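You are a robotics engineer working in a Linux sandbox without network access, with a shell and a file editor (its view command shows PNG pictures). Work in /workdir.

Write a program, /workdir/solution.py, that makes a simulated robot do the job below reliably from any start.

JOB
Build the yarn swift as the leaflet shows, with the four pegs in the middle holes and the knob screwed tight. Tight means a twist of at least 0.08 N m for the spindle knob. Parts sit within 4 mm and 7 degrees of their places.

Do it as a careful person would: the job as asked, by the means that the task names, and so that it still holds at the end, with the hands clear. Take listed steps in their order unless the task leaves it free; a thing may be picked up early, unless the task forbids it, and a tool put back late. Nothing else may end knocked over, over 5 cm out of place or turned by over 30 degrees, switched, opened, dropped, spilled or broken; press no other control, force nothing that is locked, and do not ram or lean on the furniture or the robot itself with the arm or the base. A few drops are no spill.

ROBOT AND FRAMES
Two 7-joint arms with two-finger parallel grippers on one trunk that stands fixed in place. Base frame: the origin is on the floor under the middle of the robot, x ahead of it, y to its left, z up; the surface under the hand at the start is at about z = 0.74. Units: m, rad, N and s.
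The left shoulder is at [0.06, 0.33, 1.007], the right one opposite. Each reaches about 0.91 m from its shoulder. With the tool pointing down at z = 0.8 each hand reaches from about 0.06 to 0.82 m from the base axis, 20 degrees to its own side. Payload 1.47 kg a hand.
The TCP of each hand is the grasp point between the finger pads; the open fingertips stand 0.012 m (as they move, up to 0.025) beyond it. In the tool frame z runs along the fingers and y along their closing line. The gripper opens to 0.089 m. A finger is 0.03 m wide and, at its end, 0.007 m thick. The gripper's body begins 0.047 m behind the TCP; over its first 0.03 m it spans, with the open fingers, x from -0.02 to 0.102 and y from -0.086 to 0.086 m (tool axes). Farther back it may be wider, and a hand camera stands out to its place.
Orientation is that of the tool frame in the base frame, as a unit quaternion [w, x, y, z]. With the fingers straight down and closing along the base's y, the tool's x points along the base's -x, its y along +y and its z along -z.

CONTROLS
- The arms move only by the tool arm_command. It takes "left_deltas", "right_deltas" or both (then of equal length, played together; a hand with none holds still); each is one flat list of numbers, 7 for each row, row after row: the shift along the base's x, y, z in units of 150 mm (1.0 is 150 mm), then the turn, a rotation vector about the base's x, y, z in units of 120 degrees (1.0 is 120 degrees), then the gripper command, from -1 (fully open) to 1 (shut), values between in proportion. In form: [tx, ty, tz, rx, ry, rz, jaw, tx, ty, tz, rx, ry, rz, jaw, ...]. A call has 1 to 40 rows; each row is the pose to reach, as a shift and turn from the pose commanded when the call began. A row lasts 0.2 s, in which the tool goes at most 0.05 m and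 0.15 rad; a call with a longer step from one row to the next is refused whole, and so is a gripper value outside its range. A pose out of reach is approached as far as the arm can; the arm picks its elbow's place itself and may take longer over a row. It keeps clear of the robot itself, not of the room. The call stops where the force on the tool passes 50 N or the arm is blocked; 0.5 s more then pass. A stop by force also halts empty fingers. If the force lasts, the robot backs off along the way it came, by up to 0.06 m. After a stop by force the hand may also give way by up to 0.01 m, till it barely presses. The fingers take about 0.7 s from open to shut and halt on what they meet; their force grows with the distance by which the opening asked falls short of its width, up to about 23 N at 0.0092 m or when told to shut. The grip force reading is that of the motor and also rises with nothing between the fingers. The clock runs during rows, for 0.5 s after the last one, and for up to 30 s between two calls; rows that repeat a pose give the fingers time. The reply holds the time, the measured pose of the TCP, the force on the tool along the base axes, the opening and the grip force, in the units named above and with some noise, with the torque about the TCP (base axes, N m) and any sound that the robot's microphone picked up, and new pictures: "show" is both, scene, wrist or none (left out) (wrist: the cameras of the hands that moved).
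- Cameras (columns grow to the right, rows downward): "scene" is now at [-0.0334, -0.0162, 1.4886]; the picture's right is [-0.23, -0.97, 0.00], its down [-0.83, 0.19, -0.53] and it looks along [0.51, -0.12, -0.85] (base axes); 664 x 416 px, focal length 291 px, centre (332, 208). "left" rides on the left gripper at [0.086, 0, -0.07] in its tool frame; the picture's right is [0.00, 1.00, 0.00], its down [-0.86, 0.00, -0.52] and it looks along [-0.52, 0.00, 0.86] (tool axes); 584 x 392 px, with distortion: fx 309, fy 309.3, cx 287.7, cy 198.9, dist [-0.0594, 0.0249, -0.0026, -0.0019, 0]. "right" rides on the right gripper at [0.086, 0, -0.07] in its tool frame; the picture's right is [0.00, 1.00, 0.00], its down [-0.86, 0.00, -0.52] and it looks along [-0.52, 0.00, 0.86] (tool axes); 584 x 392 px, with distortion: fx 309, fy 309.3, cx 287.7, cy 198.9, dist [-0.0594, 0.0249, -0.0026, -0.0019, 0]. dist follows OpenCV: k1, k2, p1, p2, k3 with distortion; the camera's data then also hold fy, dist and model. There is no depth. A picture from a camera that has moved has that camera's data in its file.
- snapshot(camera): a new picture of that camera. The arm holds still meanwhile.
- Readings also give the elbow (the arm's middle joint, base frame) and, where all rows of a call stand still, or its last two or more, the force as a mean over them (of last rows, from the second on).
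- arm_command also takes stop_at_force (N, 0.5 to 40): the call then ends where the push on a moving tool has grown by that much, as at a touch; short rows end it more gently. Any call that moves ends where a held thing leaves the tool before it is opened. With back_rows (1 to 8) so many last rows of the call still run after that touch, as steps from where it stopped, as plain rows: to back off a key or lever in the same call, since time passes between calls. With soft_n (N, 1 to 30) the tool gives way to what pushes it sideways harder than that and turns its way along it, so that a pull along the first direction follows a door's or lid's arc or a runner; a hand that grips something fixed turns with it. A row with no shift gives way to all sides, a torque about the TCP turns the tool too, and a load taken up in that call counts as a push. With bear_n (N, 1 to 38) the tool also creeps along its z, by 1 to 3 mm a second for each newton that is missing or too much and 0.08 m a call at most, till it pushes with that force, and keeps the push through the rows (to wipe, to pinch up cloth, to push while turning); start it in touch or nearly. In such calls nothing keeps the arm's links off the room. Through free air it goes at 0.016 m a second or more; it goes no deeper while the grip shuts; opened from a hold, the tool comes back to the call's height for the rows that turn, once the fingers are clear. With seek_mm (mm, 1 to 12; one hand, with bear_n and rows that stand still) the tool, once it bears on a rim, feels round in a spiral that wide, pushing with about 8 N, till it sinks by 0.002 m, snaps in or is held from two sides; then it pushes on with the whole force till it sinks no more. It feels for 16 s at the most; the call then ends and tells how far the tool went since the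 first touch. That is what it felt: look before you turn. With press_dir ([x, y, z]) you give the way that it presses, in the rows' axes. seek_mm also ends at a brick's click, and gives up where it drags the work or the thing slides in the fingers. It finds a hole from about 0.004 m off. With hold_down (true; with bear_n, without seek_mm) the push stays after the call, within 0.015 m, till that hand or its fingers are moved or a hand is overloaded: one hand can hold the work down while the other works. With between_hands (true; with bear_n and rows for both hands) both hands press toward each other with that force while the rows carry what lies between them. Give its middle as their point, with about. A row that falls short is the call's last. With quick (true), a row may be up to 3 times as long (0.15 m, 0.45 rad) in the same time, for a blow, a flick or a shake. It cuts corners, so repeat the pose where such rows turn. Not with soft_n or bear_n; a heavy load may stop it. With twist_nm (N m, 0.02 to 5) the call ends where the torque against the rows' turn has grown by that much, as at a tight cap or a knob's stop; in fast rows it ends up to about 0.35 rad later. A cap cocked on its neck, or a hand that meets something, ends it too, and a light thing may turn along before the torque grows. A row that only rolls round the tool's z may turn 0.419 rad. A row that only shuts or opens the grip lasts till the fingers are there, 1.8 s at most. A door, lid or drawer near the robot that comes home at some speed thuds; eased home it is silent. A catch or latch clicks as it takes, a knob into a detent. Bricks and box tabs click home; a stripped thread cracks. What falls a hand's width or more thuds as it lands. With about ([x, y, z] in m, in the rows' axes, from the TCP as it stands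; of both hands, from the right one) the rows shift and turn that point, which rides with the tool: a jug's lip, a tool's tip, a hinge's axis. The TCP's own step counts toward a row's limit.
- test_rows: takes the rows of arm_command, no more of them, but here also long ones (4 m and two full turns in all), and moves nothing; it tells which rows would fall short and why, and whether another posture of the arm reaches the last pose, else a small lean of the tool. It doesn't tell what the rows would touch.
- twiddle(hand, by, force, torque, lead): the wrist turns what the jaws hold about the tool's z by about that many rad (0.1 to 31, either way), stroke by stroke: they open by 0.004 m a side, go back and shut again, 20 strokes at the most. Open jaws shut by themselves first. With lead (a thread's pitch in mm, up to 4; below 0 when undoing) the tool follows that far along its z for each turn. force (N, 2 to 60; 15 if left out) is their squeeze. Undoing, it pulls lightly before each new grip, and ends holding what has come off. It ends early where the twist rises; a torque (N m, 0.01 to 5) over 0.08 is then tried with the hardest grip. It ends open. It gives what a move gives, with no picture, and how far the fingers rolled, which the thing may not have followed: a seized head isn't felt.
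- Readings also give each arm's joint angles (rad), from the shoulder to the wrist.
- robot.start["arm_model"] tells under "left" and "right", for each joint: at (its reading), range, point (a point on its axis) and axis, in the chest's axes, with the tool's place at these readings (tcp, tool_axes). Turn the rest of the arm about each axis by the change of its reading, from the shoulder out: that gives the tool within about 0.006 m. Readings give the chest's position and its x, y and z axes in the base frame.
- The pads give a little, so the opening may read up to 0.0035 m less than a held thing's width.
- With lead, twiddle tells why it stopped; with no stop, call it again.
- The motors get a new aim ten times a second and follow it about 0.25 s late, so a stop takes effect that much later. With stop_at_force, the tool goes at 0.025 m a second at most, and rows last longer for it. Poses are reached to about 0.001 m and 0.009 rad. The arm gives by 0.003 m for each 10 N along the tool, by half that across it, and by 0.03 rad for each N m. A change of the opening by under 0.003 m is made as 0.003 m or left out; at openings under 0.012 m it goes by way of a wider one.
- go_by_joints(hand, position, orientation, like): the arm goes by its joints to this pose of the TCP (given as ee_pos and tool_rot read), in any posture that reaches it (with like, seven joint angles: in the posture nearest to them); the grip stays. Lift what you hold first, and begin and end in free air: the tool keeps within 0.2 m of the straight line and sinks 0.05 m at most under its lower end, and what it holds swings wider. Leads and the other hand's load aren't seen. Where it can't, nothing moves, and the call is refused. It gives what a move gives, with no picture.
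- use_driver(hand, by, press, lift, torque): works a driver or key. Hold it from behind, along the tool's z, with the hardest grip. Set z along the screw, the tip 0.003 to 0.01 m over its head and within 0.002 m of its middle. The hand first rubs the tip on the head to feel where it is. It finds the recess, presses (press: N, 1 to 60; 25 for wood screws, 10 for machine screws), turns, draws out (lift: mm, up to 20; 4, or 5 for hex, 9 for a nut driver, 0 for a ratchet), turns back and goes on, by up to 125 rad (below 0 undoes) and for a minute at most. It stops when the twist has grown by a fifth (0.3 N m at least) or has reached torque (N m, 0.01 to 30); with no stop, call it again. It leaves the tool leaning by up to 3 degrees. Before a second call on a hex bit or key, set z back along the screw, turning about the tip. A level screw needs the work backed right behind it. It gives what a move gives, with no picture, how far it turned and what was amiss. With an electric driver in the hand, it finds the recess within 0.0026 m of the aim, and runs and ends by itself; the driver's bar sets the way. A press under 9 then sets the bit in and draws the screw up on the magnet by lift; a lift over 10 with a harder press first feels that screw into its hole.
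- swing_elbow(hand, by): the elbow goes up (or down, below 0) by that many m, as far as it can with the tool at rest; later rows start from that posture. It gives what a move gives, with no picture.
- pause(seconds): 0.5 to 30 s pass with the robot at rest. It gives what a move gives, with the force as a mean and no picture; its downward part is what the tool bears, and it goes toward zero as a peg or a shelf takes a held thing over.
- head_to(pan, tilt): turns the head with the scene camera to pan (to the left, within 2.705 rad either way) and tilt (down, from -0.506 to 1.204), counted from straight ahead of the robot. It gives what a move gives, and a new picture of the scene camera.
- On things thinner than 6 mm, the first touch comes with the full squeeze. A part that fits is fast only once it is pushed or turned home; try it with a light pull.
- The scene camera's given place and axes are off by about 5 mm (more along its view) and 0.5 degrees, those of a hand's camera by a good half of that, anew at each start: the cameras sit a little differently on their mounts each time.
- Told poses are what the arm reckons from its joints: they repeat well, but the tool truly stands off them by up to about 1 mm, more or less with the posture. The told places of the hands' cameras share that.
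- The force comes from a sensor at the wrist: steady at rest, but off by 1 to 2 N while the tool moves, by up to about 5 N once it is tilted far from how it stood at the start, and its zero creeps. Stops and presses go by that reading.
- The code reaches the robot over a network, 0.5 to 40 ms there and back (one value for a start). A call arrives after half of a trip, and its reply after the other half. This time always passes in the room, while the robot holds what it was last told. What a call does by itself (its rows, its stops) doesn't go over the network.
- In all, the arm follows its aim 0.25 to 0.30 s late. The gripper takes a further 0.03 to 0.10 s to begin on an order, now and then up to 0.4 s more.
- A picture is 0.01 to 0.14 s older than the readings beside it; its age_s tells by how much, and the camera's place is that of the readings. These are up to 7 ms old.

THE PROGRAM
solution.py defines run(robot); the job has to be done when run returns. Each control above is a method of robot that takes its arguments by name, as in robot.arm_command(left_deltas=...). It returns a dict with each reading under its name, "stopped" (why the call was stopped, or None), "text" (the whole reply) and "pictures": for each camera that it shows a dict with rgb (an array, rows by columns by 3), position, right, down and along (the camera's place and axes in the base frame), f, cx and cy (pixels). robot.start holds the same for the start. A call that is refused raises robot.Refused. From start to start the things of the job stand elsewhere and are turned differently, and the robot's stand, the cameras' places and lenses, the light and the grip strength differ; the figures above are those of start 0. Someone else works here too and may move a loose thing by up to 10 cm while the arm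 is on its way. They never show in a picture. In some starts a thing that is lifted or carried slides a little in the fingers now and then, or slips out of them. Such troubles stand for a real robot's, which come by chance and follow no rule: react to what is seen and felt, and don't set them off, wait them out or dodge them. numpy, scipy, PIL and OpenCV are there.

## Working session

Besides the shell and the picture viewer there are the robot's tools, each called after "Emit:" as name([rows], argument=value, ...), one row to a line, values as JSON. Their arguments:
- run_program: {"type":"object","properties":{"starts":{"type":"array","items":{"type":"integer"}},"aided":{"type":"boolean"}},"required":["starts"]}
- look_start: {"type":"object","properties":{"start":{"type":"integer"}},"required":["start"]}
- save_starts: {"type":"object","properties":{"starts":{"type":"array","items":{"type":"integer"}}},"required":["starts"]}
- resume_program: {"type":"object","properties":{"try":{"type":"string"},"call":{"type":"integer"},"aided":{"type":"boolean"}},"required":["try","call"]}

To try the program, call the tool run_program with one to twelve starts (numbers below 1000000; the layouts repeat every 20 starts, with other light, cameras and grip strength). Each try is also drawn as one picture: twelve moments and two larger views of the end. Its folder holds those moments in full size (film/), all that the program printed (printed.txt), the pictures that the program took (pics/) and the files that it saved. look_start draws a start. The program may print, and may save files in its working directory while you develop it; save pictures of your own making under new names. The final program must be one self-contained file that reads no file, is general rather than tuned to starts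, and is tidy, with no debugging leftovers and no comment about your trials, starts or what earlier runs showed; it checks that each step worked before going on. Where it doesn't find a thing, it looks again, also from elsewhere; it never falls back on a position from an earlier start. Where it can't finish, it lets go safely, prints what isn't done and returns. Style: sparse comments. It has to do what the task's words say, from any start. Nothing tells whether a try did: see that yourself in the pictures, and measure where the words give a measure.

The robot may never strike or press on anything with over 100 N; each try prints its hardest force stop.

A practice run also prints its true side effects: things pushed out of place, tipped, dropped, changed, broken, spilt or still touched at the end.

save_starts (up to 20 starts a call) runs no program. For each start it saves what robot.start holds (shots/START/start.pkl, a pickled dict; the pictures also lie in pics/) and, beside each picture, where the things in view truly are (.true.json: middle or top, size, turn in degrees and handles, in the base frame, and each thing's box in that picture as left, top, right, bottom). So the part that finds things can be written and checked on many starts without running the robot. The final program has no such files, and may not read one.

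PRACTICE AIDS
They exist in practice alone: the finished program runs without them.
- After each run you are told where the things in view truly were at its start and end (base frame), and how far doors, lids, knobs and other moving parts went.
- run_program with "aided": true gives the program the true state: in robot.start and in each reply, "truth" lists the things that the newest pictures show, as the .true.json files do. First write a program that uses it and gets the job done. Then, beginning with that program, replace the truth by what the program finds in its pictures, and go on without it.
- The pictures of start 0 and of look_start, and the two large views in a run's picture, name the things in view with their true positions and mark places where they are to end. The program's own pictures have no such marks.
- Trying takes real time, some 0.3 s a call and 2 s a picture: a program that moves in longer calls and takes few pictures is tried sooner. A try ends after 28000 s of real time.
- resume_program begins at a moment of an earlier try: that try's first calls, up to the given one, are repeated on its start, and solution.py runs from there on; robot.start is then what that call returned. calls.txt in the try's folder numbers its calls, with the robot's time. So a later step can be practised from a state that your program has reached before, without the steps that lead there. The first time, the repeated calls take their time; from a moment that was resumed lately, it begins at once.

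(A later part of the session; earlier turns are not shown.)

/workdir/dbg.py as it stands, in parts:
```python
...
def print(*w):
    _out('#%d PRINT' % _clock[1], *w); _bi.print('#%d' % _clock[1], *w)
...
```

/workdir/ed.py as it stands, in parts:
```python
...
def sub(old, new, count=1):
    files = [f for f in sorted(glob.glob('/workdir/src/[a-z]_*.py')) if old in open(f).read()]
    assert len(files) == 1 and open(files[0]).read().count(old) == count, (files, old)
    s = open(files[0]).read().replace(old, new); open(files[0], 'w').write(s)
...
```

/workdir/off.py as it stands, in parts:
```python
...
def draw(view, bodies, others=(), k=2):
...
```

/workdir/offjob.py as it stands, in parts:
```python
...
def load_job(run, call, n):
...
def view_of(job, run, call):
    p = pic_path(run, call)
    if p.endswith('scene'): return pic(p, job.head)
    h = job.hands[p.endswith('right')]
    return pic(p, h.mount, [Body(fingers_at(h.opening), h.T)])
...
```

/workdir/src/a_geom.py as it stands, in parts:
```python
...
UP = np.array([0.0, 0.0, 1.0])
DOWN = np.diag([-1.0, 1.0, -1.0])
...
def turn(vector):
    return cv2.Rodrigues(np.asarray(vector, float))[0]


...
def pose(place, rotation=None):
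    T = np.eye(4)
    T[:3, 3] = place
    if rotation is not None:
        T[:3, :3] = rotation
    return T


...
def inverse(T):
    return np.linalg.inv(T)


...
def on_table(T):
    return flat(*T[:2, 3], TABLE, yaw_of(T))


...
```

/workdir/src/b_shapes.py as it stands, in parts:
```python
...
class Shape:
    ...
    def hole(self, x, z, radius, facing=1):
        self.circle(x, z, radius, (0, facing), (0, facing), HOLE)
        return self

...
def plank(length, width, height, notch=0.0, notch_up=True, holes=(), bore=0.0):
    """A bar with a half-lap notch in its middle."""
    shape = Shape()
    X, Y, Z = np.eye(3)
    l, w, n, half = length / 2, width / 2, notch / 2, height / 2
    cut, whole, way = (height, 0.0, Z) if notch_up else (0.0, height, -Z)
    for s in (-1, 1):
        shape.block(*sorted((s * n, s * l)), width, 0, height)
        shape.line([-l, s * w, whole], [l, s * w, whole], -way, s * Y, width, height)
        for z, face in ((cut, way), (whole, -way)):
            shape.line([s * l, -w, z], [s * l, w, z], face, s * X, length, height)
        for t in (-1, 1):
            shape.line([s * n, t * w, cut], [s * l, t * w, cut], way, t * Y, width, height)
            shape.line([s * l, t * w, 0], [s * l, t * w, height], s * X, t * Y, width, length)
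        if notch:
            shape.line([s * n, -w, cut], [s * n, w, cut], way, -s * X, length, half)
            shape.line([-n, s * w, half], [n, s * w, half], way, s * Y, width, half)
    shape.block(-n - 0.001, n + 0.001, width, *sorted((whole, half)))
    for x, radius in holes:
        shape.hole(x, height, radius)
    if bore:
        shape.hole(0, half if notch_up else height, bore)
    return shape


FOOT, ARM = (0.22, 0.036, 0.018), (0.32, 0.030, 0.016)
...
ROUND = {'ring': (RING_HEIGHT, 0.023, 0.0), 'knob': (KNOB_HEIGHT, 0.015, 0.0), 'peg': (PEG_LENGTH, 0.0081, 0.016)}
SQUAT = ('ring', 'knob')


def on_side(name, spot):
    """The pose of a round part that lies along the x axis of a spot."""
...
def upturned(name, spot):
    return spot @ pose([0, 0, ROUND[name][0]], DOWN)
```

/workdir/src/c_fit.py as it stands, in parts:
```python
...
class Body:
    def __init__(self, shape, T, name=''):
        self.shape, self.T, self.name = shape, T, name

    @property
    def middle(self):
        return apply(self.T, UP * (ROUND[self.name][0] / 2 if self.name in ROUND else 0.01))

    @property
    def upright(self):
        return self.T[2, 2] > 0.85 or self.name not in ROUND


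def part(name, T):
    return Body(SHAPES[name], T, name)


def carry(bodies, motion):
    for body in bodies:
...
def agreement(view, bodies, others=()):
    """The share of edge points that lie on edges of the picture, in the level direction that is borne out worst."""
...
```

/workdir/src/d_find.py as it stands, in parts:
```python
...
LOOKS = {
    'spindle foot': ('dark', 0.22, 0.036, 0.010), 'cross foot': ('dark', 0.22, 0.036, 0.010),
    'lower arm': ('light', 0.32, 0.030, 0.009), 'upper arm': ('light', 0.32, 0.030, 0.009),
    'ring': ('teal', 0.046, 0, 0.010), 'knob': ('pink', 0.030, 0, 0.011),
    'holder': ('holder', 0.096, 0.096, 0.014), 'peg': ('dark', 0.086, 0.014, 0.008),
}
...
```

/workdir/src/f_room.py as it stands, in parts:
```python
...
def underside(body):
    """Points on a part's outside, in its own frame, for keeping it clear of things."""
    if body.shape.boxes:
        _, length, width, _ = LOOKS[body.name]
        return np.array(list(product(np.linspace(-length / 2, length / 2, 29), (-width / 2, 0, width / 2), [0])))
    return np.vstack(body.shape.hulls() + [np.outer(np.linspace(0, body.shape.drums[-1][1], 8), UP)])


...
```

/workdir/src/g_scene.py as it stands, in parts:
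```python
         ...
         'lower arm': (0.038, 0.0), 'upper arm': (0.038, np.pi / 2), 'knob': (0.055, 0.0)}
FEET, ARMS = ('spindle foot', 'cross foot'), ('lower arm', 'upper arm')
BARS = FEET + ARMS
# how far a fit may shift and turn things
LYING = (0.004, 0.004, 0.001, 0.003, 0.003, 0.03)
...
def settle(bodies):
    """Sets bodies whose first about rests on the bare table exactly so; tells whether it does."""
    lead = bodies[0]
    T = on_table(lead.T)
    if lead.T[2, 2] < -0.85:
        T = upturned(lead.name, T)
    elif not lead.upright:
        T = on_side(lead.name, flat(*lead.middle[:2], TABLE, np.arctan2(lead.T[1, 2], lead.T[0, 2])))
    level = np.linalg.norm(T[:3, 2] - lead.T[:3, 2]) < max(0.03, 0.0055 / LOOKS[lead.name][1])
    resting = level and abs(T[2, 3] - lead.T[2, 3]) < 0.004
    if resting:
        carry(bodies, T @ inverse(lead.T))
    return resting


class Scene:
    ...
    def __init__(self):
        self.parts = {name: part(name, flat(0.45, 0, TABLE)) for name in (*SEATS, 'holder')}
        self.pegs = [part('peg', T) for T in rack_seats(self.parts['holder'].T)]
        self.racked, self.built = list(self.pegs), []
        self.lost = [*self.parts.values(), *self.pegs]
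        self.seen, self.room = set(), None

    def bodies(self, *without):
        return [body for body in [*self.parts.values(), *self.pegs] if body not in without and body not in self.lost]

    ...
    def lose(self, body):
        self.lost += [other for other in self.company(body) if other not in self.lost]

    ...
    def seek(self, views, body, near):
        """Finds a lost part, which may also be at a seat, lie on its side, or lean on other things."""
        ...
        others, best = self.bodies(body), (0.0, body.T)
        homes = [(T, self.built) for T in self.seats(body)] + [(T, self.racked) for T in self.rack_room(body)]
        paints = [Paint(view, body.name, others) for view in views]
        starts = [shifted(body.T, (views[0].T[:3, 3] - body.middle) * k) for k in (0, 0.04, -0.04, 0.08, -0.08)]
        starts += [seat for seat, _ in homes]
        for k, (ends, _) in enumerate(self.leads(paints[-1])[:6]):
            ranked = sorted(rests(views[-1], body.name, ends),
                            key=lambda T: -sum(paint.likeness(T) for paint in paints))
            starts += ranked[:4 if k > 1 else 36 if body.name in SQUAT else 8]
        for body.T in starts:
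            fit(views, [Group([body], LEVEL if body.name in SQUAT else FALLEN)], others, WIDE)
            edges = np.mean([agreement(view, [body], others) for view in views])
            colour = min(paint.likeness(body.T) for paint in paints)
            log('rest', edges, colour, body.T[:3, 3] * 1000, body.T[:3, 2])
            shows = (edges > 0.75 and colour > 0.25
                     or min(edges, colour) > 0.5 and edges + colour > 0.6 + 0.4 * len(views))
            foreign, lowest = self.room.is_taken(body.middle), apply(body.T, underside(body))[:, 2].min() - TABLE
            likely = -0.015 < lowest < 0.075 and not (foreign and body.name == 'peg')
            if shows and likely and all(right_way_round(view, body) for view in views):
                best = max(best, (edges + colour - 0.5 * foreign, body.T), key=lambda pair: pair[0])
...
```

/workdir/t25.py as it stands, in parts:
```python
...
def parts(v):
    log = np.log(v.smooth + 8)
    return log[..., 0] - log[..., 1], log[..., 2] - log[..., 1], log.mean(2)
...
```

```bash
cd /workdir && sed -n 290,560p src/i_job.py; cat dbg.py mk.sh ed.py lg.sh
```

```text
                    scene.lose(support)
                    raise Trouble(f'the {support.name} is not where it was')
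            target = goal() @ inverse(hand.hold)
            miss = hand.held.T[:3, 3] - goal()[:3, 3] - UP * height
            log('miss', miss * 1000, np.degrees(turn_vector(hand.held.T[:3, :3] @ goal()[:3, :3].T)))
            if np.hypot(*miss[:2]) > 0.008:
                if not self.planner.is_free(hand.held, goal(), scene.company(support)):
                    raise Trouble(f'there is no room for the {hand.held.name}')
                self.travel(hand, shifted(target, UP * (height + 0.03)))
                continue
            hand.move(at_height(target, hand.T[2, 3]), shifted(target, UP * height), step=0.006)
            if np.abs(miss).max() < 0.0015 and np.abs(hand.held.T - shifted(goal(), UP * height)).max() < 0.02:
                break
        return target

    def lower(self, hand, goal, support, height):
        """Lowers the held part from a height onto its seat, or the knob onto the thread."""
        name = hand.held.name
        self.travel(hand, shifted(goal() @ inverse(hand.hold), UP * (height + 0.025)))
        # the camera tells least well how far ahead a peg's tip is, so a peg that misses is nudged that way
        for nudge in (0, 0, 0.003, -0.003) if name == 'peg' else (0, 0, 0):
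            target = self.line_up(hand, goal, support, height)
            target = shifted(target, flat(0, 0, 0, yaw_of(target))[:3, 0] * nudge)
            for k in range(2 if name == 'peg' else 3):
                if k:
                    hand.circle(at_height(target, hand.T[2, 3]))
                hand.move(at_height(target, hand.T[2, 3]), shifted(target, -UP * (0.001 if name == 'peg' else 0.003)),
                          step=0.0015, rest=0, stop_at_force=3)
                self.check_hold(hand)
                left = hand.T[2, 3] - target[2, 3]
                log('lowered', left * 1000)
                if left < 0.002 + THREAD * (name == 'knob'):
                    return
            height = height if name == 'peg' else left + 0.004
            hand.move(shifted(hand.T, UP * (height - left)), step=0.003)
        raise Trouble(f"the {name} doesn't go home")

    def confirm(self, hand, body, goal):
        """Looks whether a part that was let go sits where it belongs, and counts it as built."""
        scene = self.scene
        for turned in (0.0, 1.2):
            view = self.look_at(body.T[:3, 3], [hand], yaw_of(hand.T) + turned, 0.21 if body.name == 'peg' else 0.18)
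            before = goal()
            if scene.spot_swift(view):
                body.T = goal() @ inverse(before) @ body.T
                if scene.seated(view, body, goal()):
                    if body.name not in BARS:
                        body.T = at_height(goal(), body.T[2, 3]) if body.name == 'knob' else goal()
                    scene.built.append(body)
                    scene.glance(view)
                    return
        scene.lose(body)
        raise Trouble(f"the {body.name} doesn't sit right")

    # ------------------------------------------------------------ the steps

    def lay_foot(self):
        foot = self.scene.parts['spindle foot']
        for body, goal in self.planner.preparations():
            self.move_over(body, [goal])
        if self.see(foot):
            self.scene.built.append(foot)

    def mount(self, name):
        """Threads a part onto the spindle."""
        scene, body = self.scene, self.scene.parts[name]
        if not self.choose([body]):
            return
        if not body.upright:
            return self.move_over(body, self.planner.goals(body))
        plan = self.pick(body, [scene.seat(name)])
        hand, spin = plan.hand, inverse(scene.seat(name)) @ plan.place
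        height = SPINDLE + 0.004 - SEATS[name][0] - {'cross foot': FOOT[2] / 2, 'upper arm': ARM[2] / 2}.get(name, 0)
        self.lower(hand, lambda: scene.seat(name) @ spin, scene.built[0], height)
        if name == 'knob':
            self.stroke(hand)
        self.release(hand)
        self.confirm(hand, body, lambda: scene.seat(name) @ spin)

    def stroke(self, hand):
        """Turns the knob as far as the wrist goes, with a push that holds the feet; tells whether it got stiff."""
        return hand.roll(max(hand.wrist(hand.T) + STROKE, 0.3), bear_n=PRESS, twist_nm=0.07)

    def tighten(self, hand, zero):
        """Turns on in small steps and gives the highest twist that the knob bore."""
        best = 0.0
        for k in range(10):
            hand.roll(0.05, 0.025, bear_n=PRESS + 3 * (k > 5), hold_down=True)
            best = max(best, hand.twist() - zero)
            log('twist', best, hand.T[:3, 3] * 1000)
            if best > 1.55 * TIGHT or k > 2 and best < 0.5 * TIGHT:
                break
        return best

    def screw(self):
        scene, knob = self.scene, self.scene.parts['knob']
        hold = holds(knob)[0][1]

        def grasp(hand, wrist):
            place = at_height(scene.seat('knob'), knob.T[2, 3])
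            return flat(*place[:3, 3], hand.bearing(place) + np.pi + wrist) @ inverse(hold)

        def effort(hand):
            poses = [grasp(hand, wrist) for wrist in np.linspace(-STROKE, STROKE, 9)]
            return self.planner.rate(hand, poses, knob).max() + apart(hand.T, knob.T)

        hand = min(self.hands, key=effort)
        hand.grip(GRIPS['knob'][0] + JAW_PLAY)
        self.travel(hand, shifted(grasp(hand, STROKE), UP * 0.04))
        for _ in range(22):
            view = hand.look()
            if not scene.spot_swift(view):
                scene.lose(knob)
                raise Trouble('the swift is not where it was')
            if not scene.track(view, [knob], (0.0004, 0.0004, 0.001, 0.001, 0.001, 0), least=0.5):
                scene.built.remove(knob)
                scene.lose(knob)
                raise Trouble('the knob is not on the spindle')
            target = grasp(hand, STROKE)
            log('knob', (knob.T[:3, 3] - scene.seat('knob')[:3, 3]) * 1000, np.degrees(yaw_of(scene.built[0].T)), apart(target, hand.T) * 1000)
            if apart(target, hand.T) > 0.006:
                self.travel(hand, shifted(target, UP * 0.04))
                continue
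            if hand.move(at_height(target, hand.T[2, 3]), target, step=0.004, stop_at_force=4):
                raise Trouble('the fingers met something at the knob')
            zero = hand.twist()
            hand.grip(0)
            twist = self.tighten(hand, zero) if self.stroke(hand) else 0.0
            knob.T = at_height(knob.T, max(knob.T[2, 3] - PITCH * STROKE / np.pi, scene.seat('knob')[2, 3]))
            hand.jaw = -0.05
            hand.move(shifted(hand.T, UP * 0.006), rest=2)
            if twist > 1.2 * TIGHT:
                self.release(hand)
                scene.built.remove(knob)
                self.confirm(hand, knob, lambda: scene.seat('knob'))
                if knob.T[2, 3] > scene.seat('knob')[2, 3] + 0.003:
                    raise Trouble('the knob is stiff before it is home')
                self.tight = True
                return
            hand.move(shifted(grasp(hand, STROKE), UP * 0.002))
        raise Trouble("the knob doesn't get tight")

    def plant(self):
        """Sets one more peg into a middle hole."""
        scene = self.scene
        vacant = scene.vacant()
        pegs = [peg for peg in scene.pegs if peg not in [*scene.built, *scene.lost]]
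        pegs.sort(key=lambda peg: (peg in scene.racked, peg.T[0, 3]))
        if not (peg := self.choose(pegs)):
            return
        plan = self.pick(peg, scene.seats(peg))
        hand, hole = plan.hand, vacant[plan.goal]
        spin = inverse(scene.holes()[hole]) @ plan.place
        self.lower(hand, lambda: scene.holes()[hole] @ spin, scene.built[0], TENON + 0.017)
        self.release(hand)
        self.confirm(hand, peg, lambda: scene.holes()[hole] @ spin)

    def inspect(self):
        """Looks the whole swift over from two sides; whatever is amiss becomes a step to do again."""
        scene = self.scene
        centre = scene.built[0].T
        doubtful = [body for body in scene.built if body.name in ('peg', 'knob')]
        square = yaw_of(nearest_turn(centre, flat(0, 0, 0, np.pi), np.pi / 2))
        for k, turned in enumerate((0.3, -1.2, 1.2)):
            view = self.look_at(centre[:3, 3], yaw=square + turned, height=0.24)
            if not scene.spot_swift(view):
                scene.lose(scene.built[0])
                raise Trouble('the swift is not where it was')
            for body in list(doubtful):
                seat = body.T
                if scene.seated(view, body, seat):
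                    doubtful.remove(body)
                body.T = seat
            if k and not doubtful:
                break
        for body in doubtful:
            scene.built.remove(body)
            scene.lose(body)
            self.tight &= body.name != 'knob'
        yaws = {name: yaw_of(scene.parts[name].T) for name in BARS}
        miss = np.mean([wrap(yaws[arm] - yaws[foot], np.pi) for arm, foot in zip(ARMS, FEET)])
        log('inspect', len(doubtful), np.degrees(miss))
        if abs(miss) > 0.05:
            centre = scene.built[0].T
            self.steer([body for body in scene.built if body.name in (*ARMS, 'peg')],
                       [centre @ flat(0, 0, 0, -miss * t) @ inverse(centre) for t in np.arange(1, 13) / 12])
        else:
            self.checked = not doubtful

    def steps(self):
        """What is left to do, in order, as (words, action)."""
        scene = self.scene
        if not scene.room:
            yield 'look over the table', self.survey
        for hand in self.hands:
            if not hand.mount.sure:
                yield f'check the {hand.side} camera', lambda: self.calibrate(hand)
        for body in scene.lost:
            if body.name == 'peg' and body in self.sought and scene.is_loose(body) and scene.racked:
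                continue
            yield f'find the {body.name}', lambda: self.find(body)
        for body in scene.parts.values():
            if body not in scene.seen:
                yield f'look at the {body.name}', lambda: self.see(body)
        if not self.mapped:
            yield 'map the free space', self.map_room
        if not scene.built:
            yield 'lay the spindle foot', self.lay_foot
        for name in list(SEATS)[1:]:
            if scene.parts[name] not in scene.built:
                yield f'put the {name} on', lambda: self.mount(name)
        if not self.tight:
            yield 'screw the knob tight', self.screw
        for peg in scene.pegs:
            if peg not in scene.built:
                yield 'set a peg', self.plant
        if not self.checked:
            yield 'check the swift', self.inspect

    def let_go(self):
        """Puts down whatever is held and takes the fingers clear."""
        for hand in self.hands:
            if hand.held and (clearing := self.planner.unloading(hand)) is not None:
                with suppress(Trouble):
                    self.set_down(hand, clearing)
            if body := hand.held:
                if lean_of(hand.T) < 0.35:
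                    hand.move(at_height(hand.T, TABLE + 0.02), step=0.003, rest=0, stop_at_force=3)
                self.scene.lose(body)
            if hand.T[2, 3] < TABLE + 0.15 or hand.jaw == 1:
                self.release(hand)

    def attempt(self, words, action):
        log('step', words)
        try:
            action()
        except Exception as trouble:
            log('trouble', trouble)
            print(f'{words}: {trouble}')
            return False
        return True

    def build(self):
        tries = Counter()
        while (step := next(self.steps(), None)) and max(tries.values(), default=0) < 8:
            tries[step[0], len(self.scene.built)] += 1
            if not self.attempt(*step):
                self.attempt('let go', self.let_go)
        for hand in self.hands:
            self.attempt(f'take the {hand.side} hand away', lambda: self.park(hand))
        left = dict.fromkeys(words for words, _ in self.steps())
        print('Not done: ' + '; '.join(left) if left else 'The yarn swift is built.')


def run(robot):
    Job(robot).build()


import pickle as _pk, os as _os, time as _time, builtins as _bi, traceback as _tb
np.set_printoptions(precision=2, suppress=True, linewidth=220)
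_n = [0]
_clock = [0.0, 0]
_job = [None]
_logf = open('log.txt', 'w')
def _out(*w):
    _bi.print(*w, file=_logf, flush=True)
def print(*w):
    _out('#%d PRINT' % _clock[1], *w); _bi.print('#%d' % _clock[1], *w)
def _draw(view, bodies, others, k=2):
    im = cv2.resize(view.rgb[..., ::-1], None, fx=k, fy=k, interpolation=cv2.INTER_CUBIC)
    for b in bodies:
        p, px, n = view.edges(b, list(bodies) + list(others))
        if len(p) == 0: continue
        o, c = view.search(px, n, 2.5)
        for q, oo, cc in zip(px, o, c):
            cv2.circle(im, tuple(np.round(((q + 0.5) * k - 0.5) * 16).astype(int)), 18, (0, 255, 0) if abs(oo) < 0.6 and cc > 6 else (0, 255, 255) if abs(oo) < 1.2 and cc > 6 else (0, 0, 255), -1, cv2.LINE_AA, 4)
    return im
def _state(job):
    sc = job.scene; all_ = [*sc.parts.values(), *sc.pegs]
    ix = lambda l: [all_.index(b) for b in l]
    return dict(head=(job.head.T, job.head.sure), T=[b.T for b in all_], built=ix(sc.built), racked=ix(sc.racked), lost=ix(sc.lost),
                room={k: (np.float16(v) if isinstance(v, np.ndarray) and v.ndim == 2 else v) for k, v in vars(sc.room).items()} if sc.room else None,
                job={k: v for k, v in vars(job).items() if isinstance(v, (bool, int, float, np.bool_))},
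                hands=[dict(mount=h.mount.T, calibrated=h.mount.sure, taken=h.taken, missed=list(h.missed), jaw=h.jaw, hold=h.hold, T=h.T, opening=h.opening, held=all_.index(h.held) if h.held else None) for h in job.hands])
def _restore(job, st):
    sc = job.scene; all_ = [*sc.parts.values(), *sc.pegs]
    for b, T in zip(all_, st['T']): b.T = T
    sc.built, sc.racked, sc.lost = ([all_[i] for i in st[k]] for k in ('built', 'racked', 'lost'))
    if st['room']:
        sc.room = Room.__new__(Room); vars(sc.room).update({k: (np.float32(v) if isinstance(v, np.ndarray) else v) for k, v in st['room'].items()})
    sc.seen = set(all_); vars(job).update({"mapped": True, **st["job"]}); job.head.T, job.head.sure = st.get('head', (np.eye(4), False))
    for h, d in zip(job.hands, st['hands']):
        h.mount.T, h.mount.sure, h.jaw, h.hold, h.taken = d['mount'], d['calibrated'], d['jaw'], d['hold'], d.get('taken')
        h.held = None if d['held'] is None else all_[d['held']]
_states = {}
_rooms = {}
def _checkpoint():
    st = _state(_job[0]); key = id(_job[0].scene.room)
    if st['room']: st['room'] = _rooms.setdefault(key, (st['room'], _job[0].scene.room))[0]
    _states[_clock[1]] = st
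def log(*w):
    if w[0] == 'track':
        _, view, bodies, others, (score, Ts) = w
        for b, T in zip(bodies, Ts): b.T = T
        _n[0] += 1
        _out('   [%d] track %s%s %.2f' % (_n[0], bodies[0].name, '+%d' % (len(bodies) - 1) if len(bodies) > 1 else '', score), bodies[0].T[:3, 3].round(4) * 1000, '%.1f' % np.degrees(yaw_of(bodies[0].T)))
        if score < 0.7 and not (len(bodies) == 1 and bodies[0] in _job[0].scene.built and bodies[0].name in BARS):
            cv2.imwrite('t%03d.jpg' % _n[0], _draw(view, bodies, others), [cv2.IMWRITE_JPEG_QUALITY, 80])
        return
    if w[0] == 'rest' or w[0] == 'seated' and np.abs(w[2]).max() > 15: return
    if w[0] == 'trouble':
        if not isinstance(w[1], Trouble): _out(_tb.format_exc())
        return
    if w[0] == 'step': _checkpoint()
    _out('#%d %.0fs' % (_clock[1], _clock[0]), *[round(float(x), 3) if isinstance(x, (float, np.floating)) else x for x in w])
class _Proxy:
    def __init__(s, r): s.__dict__['r'] = r
    def __getattr__(s, k):
        f = getattr(s.r, k)
        if k in ('start', 'Refused'): return f
        def g(**kw):
            out = f(**kw); _clock[1] += 1; _clock[0] = out.get('clock', _clock[0])
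            extra = [l for l in out['text'].split('\n') if not l.startswith(('left', 'right', 'chest', 'head', 'clock', 'taken'))]
            extra = [l for l in extra if 'changed by as much' not in l and 'torque grew' not in l and 'so far' not in l]
            if extra: _out('   !!', _clock[1], k, extra)
            if k == 'snapshot': _checkpoint()
            return out
        return g
_RESUME = None
def run(robot):
    t0 = _time.time()
    job = _job[0] = Job(_Proxy(robot))
    try:
        if _RESUME:
            _restore(job, _pk.load(open('/workdir/runs/%s/states.pkl' % _RESUME[0], 'rb'))[_RESUME[1]]); _clock[1] = _RESUME[1]
            for h in job.hands: h.note(robot.start)
            if '_resumed' in globals(): _resumed(job)
        job.build()
    finally:
        _pk.dump(_states, open('states.pkl', 'wb'))
        _out('wall %.0f s, cpu %.0f s' % (_time.time() - t0, _time.process_time()))
cd /workdir
if [ "$1" = final ]; then python3 strip.py; else cat src/[a-z]_*.py dbg.py $1 > solution.py; fi
python3 -m py_compile solution.py
import glob
def sub(old, new, count=1):
    files = [f for f in sorted(glob.glob('/workdir/src/[a-z]_*.py')) if old in open(f).read()]
    assert len(files) == 1 and open(files[0]).read().count(old) == count, (files, old)
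    s = open(files[0]).read().replace(old, new); open(files[0], 'w').write(s)
def method(name, new):
    """Replaces a whole def (method or function) by name."""
    import re
    hits = []
    for f in sorted(glob.glob('/workdir/src/[a-z]_*.py')):
        s = open(f).read()
        for m in re.finditer(r'^( *)def %s\(.*?\n(?:(?:\1 +.*)?\n)*' % re.escape(name), s, re.M):
            hits.append((f, s, m))
    assert len(hits) == 1, (name, len(hits))
    f, s, m = hits[0]; old = m.group(0); tail = old[len(old.rstrip('\n')):]
    open(f, 'w').write(s[:m.start()] + (new.strip('\n') + tail if new.strip() else '') + s[m.end():])
grep -v "track.* 0\.[789]\|track.* 1.00\| hold .* 0\.[789][0-9]* \[\| miss \|s knob \[\| twist \| site \| head \[" runs/$1/log.txt | cut -c1-170
```

```bash
cd /workdir && sh mk.sh final && cp solution.py final_034.py && rm -rf src_035 && cp -r src src_035 && cat offjob.py && cat x3.py x4.py && cat strip.py && sh lg.sh 034_start125 | tail -30
```

```text
from off import *
import pickle
class _R:
    class Refused(Exception): pass
    def __init__(s, n): s.start = pickle.load(open('/workdir/shots/%d/start.pkl' % n, 'rb'))
def load_job(run, call, n):
    job = Job(_R(n))
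    st = pickle.load(open('/workdir/runs/%s/states.pkl' % run, 'rb'))[call]
    sc = job.scene; all_ = [*sc.parts.values(), *sc.pegs]
    for b, T in zip(all_, st['T']): b.T = T
    sc.built, sc.racked, sc.lost = ([all_[i] for i in st[k]] for k in ('built', 'racked', 'lost'))
    if st['room']:
        sc.room = Room.__new__(Room); vars(sc.room).update({k: (np.float32(v) if isinstance(v, np.ndarray) else v) for k, v in st['room'].items()})
    sc.seen = set(all_); vars(job).update({"mapped": True, **st["job"]}); job.head.T, job.head.sure = st.get('head', (np.eye(4), False))
    for h, d in zip(job.hands, st['hands']):
        h.taken = d.get('taken'); h.mount.T, h.mount.sure, h.jaw, h.hold, h.T, h.opening = d['mount'], d['calibrated'], d['jaw'], d['hold'], d['T'], d['opening']
        h.held = None if d['held'] is None else all_[d['held']]
    return job
def pic_path(run, call):
    calls = [l.split() for l in open('/workdir/runs/%s/calls.txt' % run) if l[0].isdigit()]
    shots = [int(c[0]) for c in calls if c[-1] in ('snapshot', 'head_to')]
    files = sorted((f for f in glob.glob('/workdir/runs/%s/pics/*.png' % run) if not os.path.basename(f).startswith('000')), key=lambda f: int(os.path.basename(f).split('_')[0]))
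    return files[len(files) - len(shots) + shots.index(call)][:-4]
def view_of(job, run, call):
    p = pic_path(run, call)
    if p.endswith('scene'): return pic(p, job.head)
    h = job.hands[p.endswith('right')]
    return pic(p, h.mount, [Body(fingers_at(h.opening), h.T)])
import off as _off
def _log(*w):
    if w[0] == 'track':
        _, view, bodies, others, (score, Ts) = w
        print('   track %s+%d %.2f' % (bodies[0].name, len(bodies) - 1, score), Ts[0][:3, 3] * 1000, '%.1f' % np.degrees(yaw_of(Ts[0])))
    else: print(*w)
_off.log = _log
_RESUME=('023_start8', 223); INJ=[]

_follow = Hand.follow
def _inj_follow(self, poses, **o):
    if self.held and INJ and len(poses) > 6 and not o and apart(poses[0], poses[-1]) > 0.03:
        hit = [i for i in INJ if i[0] == self.held.name]
        if hit:
            INJ.remove(hit[0])
            if hit[0][1] >= 0:
                k = min(int(len(poses) * hit[0][1]), 34); poses = poses[:k + 5]
                _out('INJECT drop', self.held.name, poses[min(k, len(poses) - 1)][:3, 3])
                self.jaw = np.where(np.arange(len(poses)) >= k, float(1 - 2 * (self.opening + 0.006) / 0.089), 1.0)
                self.play([T[:3, 3] - self.T[:3, 3] for T in poses], [turn_vector(T[:3, :3] @ self.T[:3, :3].T) for T in poses])
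                self.jaw = 1.0; self.play(np.zeros((2, 3)), np.zeros((2, 3)))
                return True
    return _follow(self, poses, **o)
Hand.follow = _inj_follow
def _stop(self): raise SystemExit
Job.screw = lambda self: setattr(self, 'tight', True)
_steps = Job.steps
Job.steps = lambda self: (s for s in _steps(self) if s[0] not in ('set a peg', 'check the swift'))
import random as _r
INJ=[(n,_r.uniform(0.1,1.0)) for n in ('spindle foot','cross foot','ring','lower arm','upper arm') if _r.random()<0.7]
_out(INJ)

_follow = Hand.follow
def _inj_follow(self, poses, **o):
    if self.held and INJ and len(poses) > 6 and not o and apart(poses[0], poses[-1]) > 0.03:
        hit = [i for i in INJ if i[0] == self.held.name]
        if hit:
            INJ.remove(hit[0])
            if hit[0][1] >= 0:
                k = min(int(len(poses) * hit[0][1]), 34); poses = poses[:k + 5]
                _out('INJECT drop', self.held.name, poses[min(k, len(poses) - 1)][:3, 3])
                self.jaw = np.where(np.arange(len(poses)) >= k, float(1 - 2 * (self.opening + 0.006) / 0.089), 1.0)
                self.play([T[:3, 3] - self.T[:3, 3] for T in poses], [turn_vector(T[:3, :3] @ self.T[:3, :3].T) for T in poses])
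                self.jaw = 1.0; self.play(np.zeros((2, 3)), np.zeros((2, 3)))
                return True
    return _follow(self, poses, **o)
Hand.follow = _inj_follow
_steps = Job.steps
Job.steps = lambda self: (s for s in _steps(self) if s[0] not in ('set a peg', 'check the swift', 'put the knob on', 'screw the knob tight'))
import re, glob
s = ''.join(open(f).read() for f in sorted(glob.glob('/workdir/src/[a-z]_*.py')))
s = s.replace("def log(*words):\n    pass\n\n\n", "")
s = re.sub(r"(?m)^ +log\(.*\n", "", s)
assert not re.search(r"(?<![.\w])log\b", s), re.findall(r".*(?<![.\w])log\b.*", s)
open('/workdir/solution.py', 'w').write(s)
#134 PRINT put the lower arm on: no way to take the lower arm
#134 254s step let go
#134 254s step find the lower arm
#136 257s sought 1 1.69 [443.03 221.16 740.68] [-0.01  0.01  1.  ]
#138 261s sought 2 1.636 [442.83 221.52 739.95] [ 0.   -0.01  1.  ]
#138 261s step map the free space
#141 268s step put the lower arm on
#141 268s make way None None
#141 PRINT put the lower arm on: no way to take the lower arm
#141 268s step let go
#141 268s step find the lower arm
#143 272s sought 1 1.698 [443.25 221.01 740.57] [-0.01  0.    1.  ]
#145 276s sought 2 1.637 [443.   221.29 739.9 ] [ 0.   -0.01  1.  ]
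#145 276s step map the free space
#147 281s step put the lower arm on
#147 281s make way None None
#147 PRINT put the lower arm on: no way to take the lower arm
#147 281s step let go
#147 281s step find the lower arm
#149 285s sought 1 1.7 [443.18 221.37 740.35] [-0.  0.  1.]
#151 288s sought 2 1.627 [443.02 221.53 740.38] [ 0.   -0.02  1.  ]
#151 288s step map the free space
#153 294s step put the lower arm on
#153 294s make way None None
#153 PRINT put the lower arm on: no way to take the lower arm
#153 294s step let go
#153 294s step take the left hand away
#153 294s step take the right hand away
#153 PRINT Not done: find the lower arm; put the lower arm on; put the upper arm on; put the knob on; screw the knob tight; set a peg; check the swift
wall 413 s, cpu 41 s
```

```bash
cd /workdir && cat > e15.py <<'EOF'
from ed import *

# ---- shapes
sub("""        shape.hole(x, height, radius)
    if bore:
        shape.hole(0, half if notch_up else height, bore)
""", """        shape.hole(x, height, radius).hole(x, 0, radius, -1)
    if bore:
        shape.hole(0, half if notch_up else height, bore).hole(0, 0 if notch_up else half, bore, -1)
""")
sub("""SQUAT = ('ring', 'knob')
""", """SQUAT = ('ring', 'knob')
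FEET, ARMS = ('spindle foot', 'cross foot'), ('lower arm', 'upper arm')
BARS = FEET + ARMS
""")
sub("""FEET, ARMS = ('spindle foot', 'cross foot'), ('lower arm', 'upper arm')
BARS = FEET + ARMS
# how far""", """# how far""")
sub("""    return spot @ pose([0, 0, ROUND[name][0]], DOWN)
""", '''    return spot @ pose([0, 0, ROUND[name][0]], DOWN)


def size_of(name):
    return FOOT if name in FEET else ARM


def rolled(name, quarters):
    """The pose of a bar that lies along the x axis, rolled over by so many quarter turns."""
    _, width, height = size_of(name)
    return pose(UP * (height, width)[quarters % 2] / 2, turn([quarters * np.pi / 2, 0, 0])) @ pose(-UP * height / 2)
''')

# ---- bodies
sub("""    @property
    def upright(self):
        return self.T[2, 2] > 0.85 or self.name not in ROUND
""", '''    @property
    def upright(self):
        return self.T[2, 2] > (0.85 if self.name in ROUND else 0.7)

    @property
    def lying(self):
        """A bar's pose along the x axis, on the face that is now down."""
        return rolled(self.name, round(np.arctan2(*self.T[2, 1:3]) / (np.pi / 2)))

    def tumbles(self, T):
        """The poses that a bar has when it lies on its other faces, there where T has it."""
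        spot = T @ inverse(part(self.name, T).lying)
        return [spot @ rolled(self.name, quarters) for quarters in range(4)]
''')

sub("""        _, length, width, _ = LOOKS[body.name]
        return np.array(list(product(np.linspace(-length / 2, length / 2, 29), (-width / 2, 0, width / 2), [0])))
""", """        length, width, height = size_of(body.name)
        return np.array(list(product(np.linspace(-0.5, 0.5, 29) * length, (-width / 2, 0, width / 2), (0, height))))
""")

# ---- scene
sub("""    if lead.T[2, 2] < -0.85:
        T = upturned(lead.name, T)
""", """    if lead.name in BARS:
        T = on_table(lead.T @ inverse(lead.lying)) @ lead.lying
    elif lead.T[2, 2] < -0.85:
        T = upturned(lead.name, T)
""")
sub("""        self.seen, self.room = set(), None
""", """        self.seen, self.handled, self.room = set(), set(), None
""")
sub("""            starts += ranked[:4 if k > 1 else 36 if body.name in SQUAT else 8]
""", """            starts += ranked[:4 if k > 1 else 36 if body.name in SQUAT else 8]
        if body.name in BARS and body in self.handled:
            starts = [T for start in starts for T in body.tumbles(start)]
""")
EOF
python3 e15.py && cat off.py && grep -n "size_of\|underside(" src/*.py | wc -l; sh lg.sh 034_start127 | sed -n '/#11[0-9]/,/#150/p' | head -60
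```

```text
import glob, json, sys, os, pickle
for n in sorted(glob.glob('/workdir/%s/[a-z]_*.py' % os.environ.get('SRC', 'src'))): exec(compile(open(n).read(), n, 'exec'))
np.set_printoptions(precision=3, suppress=True, linewidth=200)
def pic(path, mount=None, fingers=()):
    d = json.load(open(path + '.json')); d['rgb'] = cv2.imread(path + '.png')[..., ::-1].copy()
    return View(d, mount or Mount(), fingers)
def draw(view, bodies, others=(), k=2):
    im = cv2.resize(view.rgb[..., ::-1], None, fx=k, fy=k, interpolation=cv2.INTER_CUBIC)
    for b in bodies:
        p, px, n = view.edges(b, list(bodies) + list(others))
        if len(p) == 0: continue
        o, c = view.search(px, n, 2.5)
        for q, oo, cc in zip(px, o, c):
            cv2.circle(im, tuple(np.round(((q + 0.5) * k - 0.5) * 16).astype(int)), 18, (0, 255, 0) if abs(oo) < 0.6 and cc > 6 else (0, 255, 255) if abs(oo) < 1.2 and cc > 6 else (0, 0, 255), -1, cv2.LINE_AA, 4)
    return im
11
#119 PRINT put the lower arm on: the lower arm slipped out of the fingers
#119 207s step let go
#121 210s step find the lower arm
#123 213s sought 1 1.591 [432.57 154.8  752.02] [0.06 0.05 1.  ]
#125 217s sought 2 1.485 [432.58 154.79 752.06] [0.05 0.05 1.  ]
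#125 217s step map the free space
#127 224s step put the lower arm on
#127 224s plan lower arm 0.902 left [0.46 0.19 0.78] 0.849 0.075
   [87] track lower arm 0.69 [433.  154.8 752.6] -131.3
   [90] track lower arm 0.31 [436.4 160.9 740.2] -131.9
   [91] track lower arm 0.31 [436.5 161.1 740. ] -131.9
#132 232s plan lower arm 0.672 left [0.46 0.19 0.77] 0.845 0.0
   [92] track lower arm 0.49 [434.8 158.1 740.1] -131.7
   [93] track lower arm 0.51 [434.9 158.2 740. ] -131.7
#135 PRINT put the lower arm on: the lower arm is not where it was
#135 236s step let go
#135 236s step find the lower arm
#137 241s sought 1 1.705 [430.23 157.03 752.16] [ 0.23 -0.11  0.97]
#139 245s sought 2 1.526 [432.01 155.42 752.1 ] [0.1  0.01 0.99]
#139 245s step map the free space
#141 251s step put the lower arm on
#141 251s plan lower arm 0.911 left [0.48 0.2  0.77] 0.842 0.103
   [99] track lower arm 0.67 [432.5 155.9 752.2] -131.6
   [100] track lower arm 0.68 [432.5 155.9 752.2] -131.6
   [101] track lower arm 0.57 [432.7 156.1 752.4] -131.6
   [102] track lower arm 0.59 [432.1 156.1 777. ] -131.7
   [103] track lower arm 0.61 [432.2 156.3 776.5] -131.7
#152 266s hold lower arm 0.586 [61.96  0.37 27.29] [ 0.11  0.44 -0.06] 0.537
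   [104] track lower arm 0.54 [401.5  58.9 833.9] 50.1
   [105] track lower arm 0.54 [401.4  58.8 833.5] 50.1
#155 274s hold lower arm 0.54 [62.36  0.2  27.38] [ 0.2   0.52 -0.15] 0.493
   [107] track lower arm 0.54 [399.6  60.6 808.4] 50.5
   [108] track lower arm 0.58 [399.4  60.4 807.9] 50.5
#157 276s hold lower arm 0.539 [62.25  0.62 27.49] [ 0.19  0.58 -0.14] 0.606
#159 283s lowered 0.522
   [111] track lower arm 0.68 [400.1  60.2 778.3] 50.5
#163 289s seated lower arm [0.31 0.17 0.82] 0.49 0.468
#163 289s step put the upper arm on
#163 289s plan upper arm 0.338 left [0.44 0.33 0.77] -3.109 0.001
#180 311s lowered 8.636
#182 319s lowered 8.636
#184 328s lowered 8.436
#188 333s lowered 8.748
#190 341s lowered 8.648
#192 349s lowered 8.448
#196 353s lowered 8.56
#198 362s lowered 8.56
#200 371s lowered 8.66
#201 PRINT put the upper arm on: the upper arm doesn't go home
#201 372s step let go
   [126] track upper arm 0.28 [440.9 262.7 771.9] 1.0
#208 385s step put the upper arm on
#208 385s plan upper arm 0.334 left [0.4  0.26 0.77] -3.139 0.006
#225 405s lowered 15.168
#227 414s lowered 8.568
#229 424s lowered 8.368
#233 428s lowered 8.512
#235 435s lowered 8.812
#237 444s lowered 8.912
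#241 448s lowered 8.394
```

```bash
cd /workdir && cat > t31.py <<'EOF'
from offjob import *
import off, time, sys
off.log = lambda *w: None
cases = [('034_start127', 7, 'lower arm', 123, 125), ('034_start127', 7, 'lower arm', 137, 139), ('026_start12', 12, None, 148, 150), ('026_start18', 18, None, 60, 66),
         ('034_start125', 5, 'lower arm', 136, 138)]
ims = []
for run, n, name, c1, c2 in cases[:2] + cases[4:]:
    views = []
    for c in (c1, c2):
        job = load_job(run, c, n); views.append(view_of(job, run, c))
    sc = job.scene; body = sc.parts[name]; sc.handled.add(body); T0 = body.T
    for vs in (views[:1], views):
        sc.lose(body); t = time.time()
        s = sc.seek(vs, body, body.middle)
        print(run, len(vs), 'score %.2f' % s, body.T[:3, 3] * 1000, body.T[:3, 2], [round(agreement(v, [body], sc.bodies(body)), 2) for v in vs], '%.1fs' % (time.time() - t))
    ims.append(np.hstack([draw(v, [body], sc.bodies(body), 1) for v in views]))
cv2.imwrite('v/a.png', np.vstack(ims))
EOF
python3 t31.py; for r in 026_start12 026_start16 026_start18; do echo $r; sh lg.sh $r | grep -n "INJ\|sought\|PRINT" | head -30; done
```

```text
034_start127 1 score 1.75 [433.468 155.622 767.968] [-0.057 -0.051 -0.997] [0.98] 4.1s
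034_start127 2 score 1.74 [433.464 155.623 767.982] [-0.055 -0.051 -0.997] [0.98, 0.96] 6.5s
034_start127 1 score 1.78 [433.648 155.631 768.128] [-0.052 -0.055 -0.997] [0.98] 4.3s
034_start127 2 score 1.77 [433.562 155.738 768.078] [-0.045 -0.061 -0.997] [0.98, 0.96] 5.9s
034_start125 1 score 1.69 [443.027 221.169 740.   ] [-0.  0.  1.] [0.97] 1.6s
034_start125 2 score 1.64 [442.835 221.519 740.   ] [0. 0. 1.] [0.97, 0.91] 6.3s
026_start12
20:INJECT drop ring [ 0.45 -0.2   0.83]
21:#78 PRINT put the ring on: the ring slipped out of the fingers
24:#82 147s sought 1 1.857 [ 447.28 -213.54  738.38] [-0. -0.  1.]
25:#84 152s sought 2 1.782 [ 448.2  -213.23  740.47] [-0. -0.  1.]
38:INJECT drop upper arm [0.52 0.01 0.85]
39:#144 PRINT put the upper arm on: the upper arm slipped out of the fingers
42:#148 259s sought 1 1.574 [641.66  -3.32 737.78] [-0.02 -0.01  1.  ]
45:#150 262s sought 2 1.599 [641.11  -4.61 740.01] [-0.01 -0.    1.  ]
63:#190 PRINT put the upper arm on: the upper arm doesn't go home
86:#236 PRINT put the upper arm on: the upper arm doesn't go home
105:#282 PRINT put the upper arm on: the upper arm doesn't go home
123:#328 PRINT put the upper arm on: the upper arm doesn't go home
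145:#374 PRINT put the upper arm on: the upper arm doesn't go home
165:#420 PRINT put the upper arm on: the upper arm doesn't go home
183:#466 PRINT put the upper arm on: the upper arm doesn't go home
188:#474 PRINT Not done: put the upper arm on
026_start16
21:INJECT drop ring [ 0.45 -0.07  0.82]
22:#89 PRINT put the ring on: the ring slipped out of the fingers
25:#93 164s sought 1 1.798 [451.29 -66.12 737.52] [-0. -0.  1.]
26:#95 169s sought 2 1.762 [451.73 -64.21 740.66] [0. 0. 1.]
41:#153 PRINT put the upper arm on: the upper arm slipped out of the fingers
44:#157 270s sought 1 0.0 [473.33 247.04 825.36] [-0.   -0.01  1.  ]
45:#161 277s sought 1 0.0 [473.33 247.04 825.36] [-0.   -0.01  1.  ]
46:#163 281s sought 1 0.0 [473.33 247.04 825.36] [-0.   -0.01  1.  ]
47:#166 287s sought 1 0.0 [473.33 247.04 825.36] [-0.   -0.01  1.  ]
48:#168 291s sought 1 0.0 [473.33 247.04 825.36] [-0.   -0.01  1.  ]
49:#170 295s sought 1 1.194 [ 568.44 -207.79  786.7 ] [-0.   -0.15  0.99]
50:#172 300s sought 2 0.0 [ 568.44 -207.79  786.7 ] [-0.   -0.15  0.99]
53:#174 304s sought 1 0.0 [ 568.44 -207.79  786.7 ] [-0.   -0.15  0.99]
54:#176 308s sought 1 1.032 [499.25 287.42 780.75] [-0.05  0.71  0.7 ]
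55:#181 323s sought 2 0.0 [499.25 287.42 780.75] [-0.05  0.71  0.7 ]
56:#184 331s sought 1 0.0 [499.25 287.42 780.75] [-0.05  0.71  0.7 ]
59:#187 338s sought 1 0.0 [499.25 287.42 780.75] [-0.05  0.71  0.7 ]
60:#189 342s sought 1 0.0 [499.25 287.42 780.75] [-0.05  0.71  0.7 ]
63:#191 346s sought 1 0.0 [499.25 287.42 780.75] [-0.05  0.71  0.7 ]
66:#193 350s sought 1 0.0 [499.25 287.42 780.75] [-0.05  0.71  0.7 ]
69:#195 354s sought 1 0.0 [499.25 287.42 780.75] [-0.05  0.71  0.7 ]
72:#197 357s sought 1 0.0 [499.25 287.42 780.75] [-0.05  0.71  0.7 ]
75:#199 361s sought 1 0.0 [499.25 287.42 780.75] [-0.05  0.71  0.7 ]
76:#201 365s sought 1 0.0 [499.25 287.42 780.75] [-0.05  0.71  0.7 ]
77:#204 371s sought 1 0.0 [499.25 287.42 780.75] [-0.05  0.71  0.7 ]
78:#206 375s sought 1 0.0 [499.25 287.42 780.75] [-0.05  0.71  0.7 ]
79:#208 379s sought 1 0.0 [499.25 287.42 780.75] [-0.05  0.71  0.7 ]
80:#210 383s sought 1 0.0 [499.25 287.42 780.75] [-0.05  0.71  0.7 ]
81:#212 387s sought 1 1.31 [ 551.28 -179.23  825.21] [-0.39 -0.25  0.88]
82:#215 395s sought 2 0.0 [ 551.28 -179.23  825.21] [-0.39 -0.25  0.88]
026_start18
14:INJECT drop cross foot [ 0.5  -0.06  0.85]
15:#56 PRINT put the cross foot on: the cross foot slipped out of the fingers
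18:#60 116s sought 1 0.0 [530.2  -79.92 825.43] [-0.  0.  1.]
19:#64 126s sought 1 0.0 [530.2  -79.92 825.43] [-0.  0.  1.]
20:#66 131s sought 1 0.0 [530.2  -79.92 825.43] [-0.  0.  1.]
21:#68 136s sought 1 0.0 [530.2  -79.92 825.43] [-0.  0.  1.]
24:#70 142s sought 1 0.0 [530.2  -79.92 825.43] [-0.  0.  1.]
27:#73 150s sought 1 0.0 [530.2  -79.92 825.43] [-0.  0.  1.]
28:#75 154s sought 1 0.0 [530.2  -79.92 825.43] [-0.  0.  1.]
29:#78 165s sought 1 0.0 [530.2  -79.92 825.43] [-0.  0.  1.]
30:#80 170s sought 1 0.0 [530.2  -79.92 825.43] [-0.  0.  1.]
31:#82 176s sought 1 0.0 [530.2  -79.92 825.43] [-0.  0.  1.]
32:#84 179s sought 1 0.0 [530.2  -79.92 825.43] [-0.  0.  1.]
35:#86 184s sought 1 0.0 [530.2  -79.92 825.43] [-0.  0.  1.]
39:#88 189s sought 1 0.0 [530.2  -79.92 825.43] [-0.  0.  1.]
42:#90 195s sought 1 0.0 [530.2  -79.92 825.43] [-0.  0.  1.]
45:#92 197s sought 1 0.0 [530.2  -79.92 825.43] [-0.  0.  1.]
46:#94 201s sought 1 0.0 [530.2  -79.92 825.43] [-0.  0.  1.]
47:#96 206s sought 1 0.0 [530.2  -79.92 825.43] [-0.  0.  1.]
48:#99 213s sought 1 0.0 [530.2  -79.92 825.43] [-0.  0.  1.]
49:#101 216s sought 1 0.0 [530.2  -79.92 825.43] [-0.  0.  1.]
50:#103 220s sought 1 0.0 [530.2  -79.92 825.43] [-0.  0.  1.]
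51:#105 224s sought 1 0.0 [530.2  -79.92 825.43] [-0.  0.  1.]
52:#107 226s sought 1 1.225 [ 528.   -121.67  753.5 ] [-0.27 -0.31  0.91]
56:#109 231s sought 2 0.0 [ 528.   -121.67  753.5 ] [-0.27 -0.31  0.91]
57:#111 238s sought 1 0.0 [ 528.   -121.67  753.5 ] [-0.27 -0.31  0.91]
58:#113 242s sought 1 1.184 [ 542.98 -118.93  751.  ] [-0.22 -0.13  0.97]
59:#115 246s sought 2 0.0 [ 542.98 -118.93  751.  ] [-0.22 -0.13  0.97]
60:#117 252s sought 1 0.0 [ 542.98 -118.93  751.  ] [-0.22 -0.13  0.97]
61:#120 259s sought 1 1.315 [ 675.93 -460.79  752.93] [-0.01 -0.02  1.  ]
```

View /workdir/v/a.png

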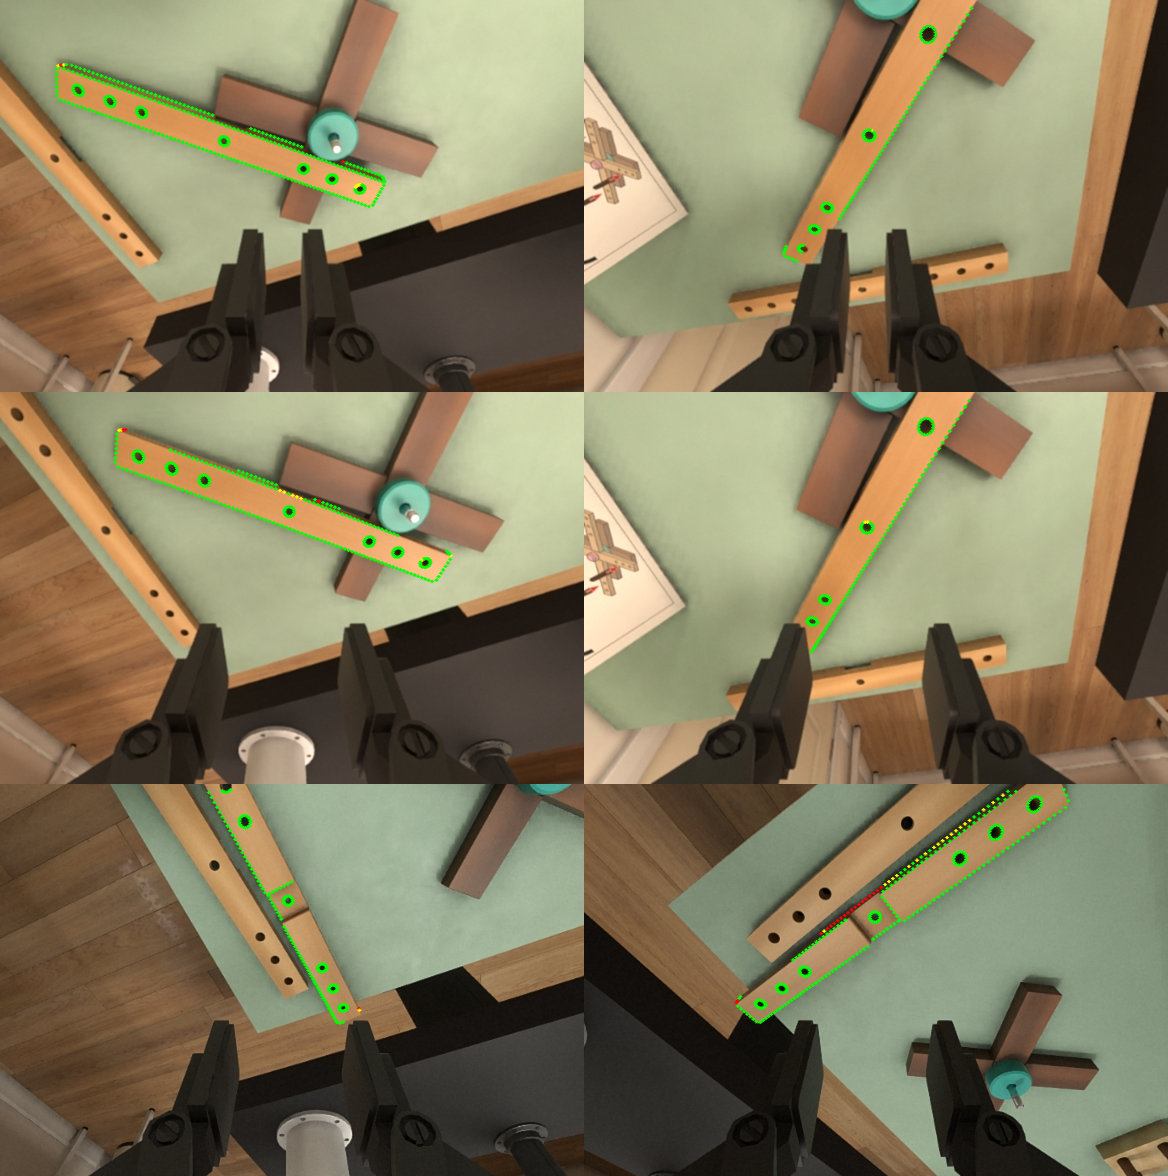

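```bash
cd /workdir && cat > t31.py <<'EOF'
from offjob import *
import off, time, sys
off.log = lambda *w: None
cases = [('026_start12', 12, 'upper arm', 148, 150), ('026_start16', 16, 'upper arm', 157, 163), ('026_start18', 18, 'cross foot', 60, 66)]
ims = []
for run, n, name, c1, c2 in cases:
    views = []
    for c in (c1, c2):
        job = load_job(run, c, n); views.append(view_of(job, run, c))
    sc = job.scene; body = sc.parts[name]; sc.handled.add(body); T0 = body.T
    for vs in (views[:1], views):
        sc.lose(body); t = time.time()
        s = sc.seek(vs, body, body.middle)
        print(run, len(vs), 'score %.2f' % s, body.T[:3, 3] * 1000, body.T[:3, 2], [round(agreement(v, [body], sc.bodies(body)), 2) for v in vs], '%.1fs' % (time.time() - t))
    ims.append(np.hstack([draw(v, [body], sc.bodies(body), 1) for v in views]))
cv2.imwrite('v/a.png', np.vstack(ims))
EOF
python3 t31.py
```

```text
026_start12 1 score 1.73 [641.873  -3.468 756.   ] [ 0.  0. -1.] [0.64] 1.8s
026_start12 2 score 1.70 [641.082  -4.611 756.   ] [ 0.  0. -1.] [0.97, 0.94] 7.0s
026_start16 1 score 1.66 [485.353 303.888 755.   ] [-0.063  0.998  0.   ] [0.87] 2.6s
026_start16 2 score 1.40 [486.288 308.004 752.334] [-0.059  0.952  0.299] [0.58, 0.77] 3.2s
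026_start18 1 score 1.61 [ 549.508 -116.308  772.562] [-0.862 -0.504  0.048] [0.91] 3.6s
026_start18 2 score 1.58 [ 549.741 -116.172  773.286] [-0.863 -0.504  0.047] [0.91, 0.86] 4.9s
```

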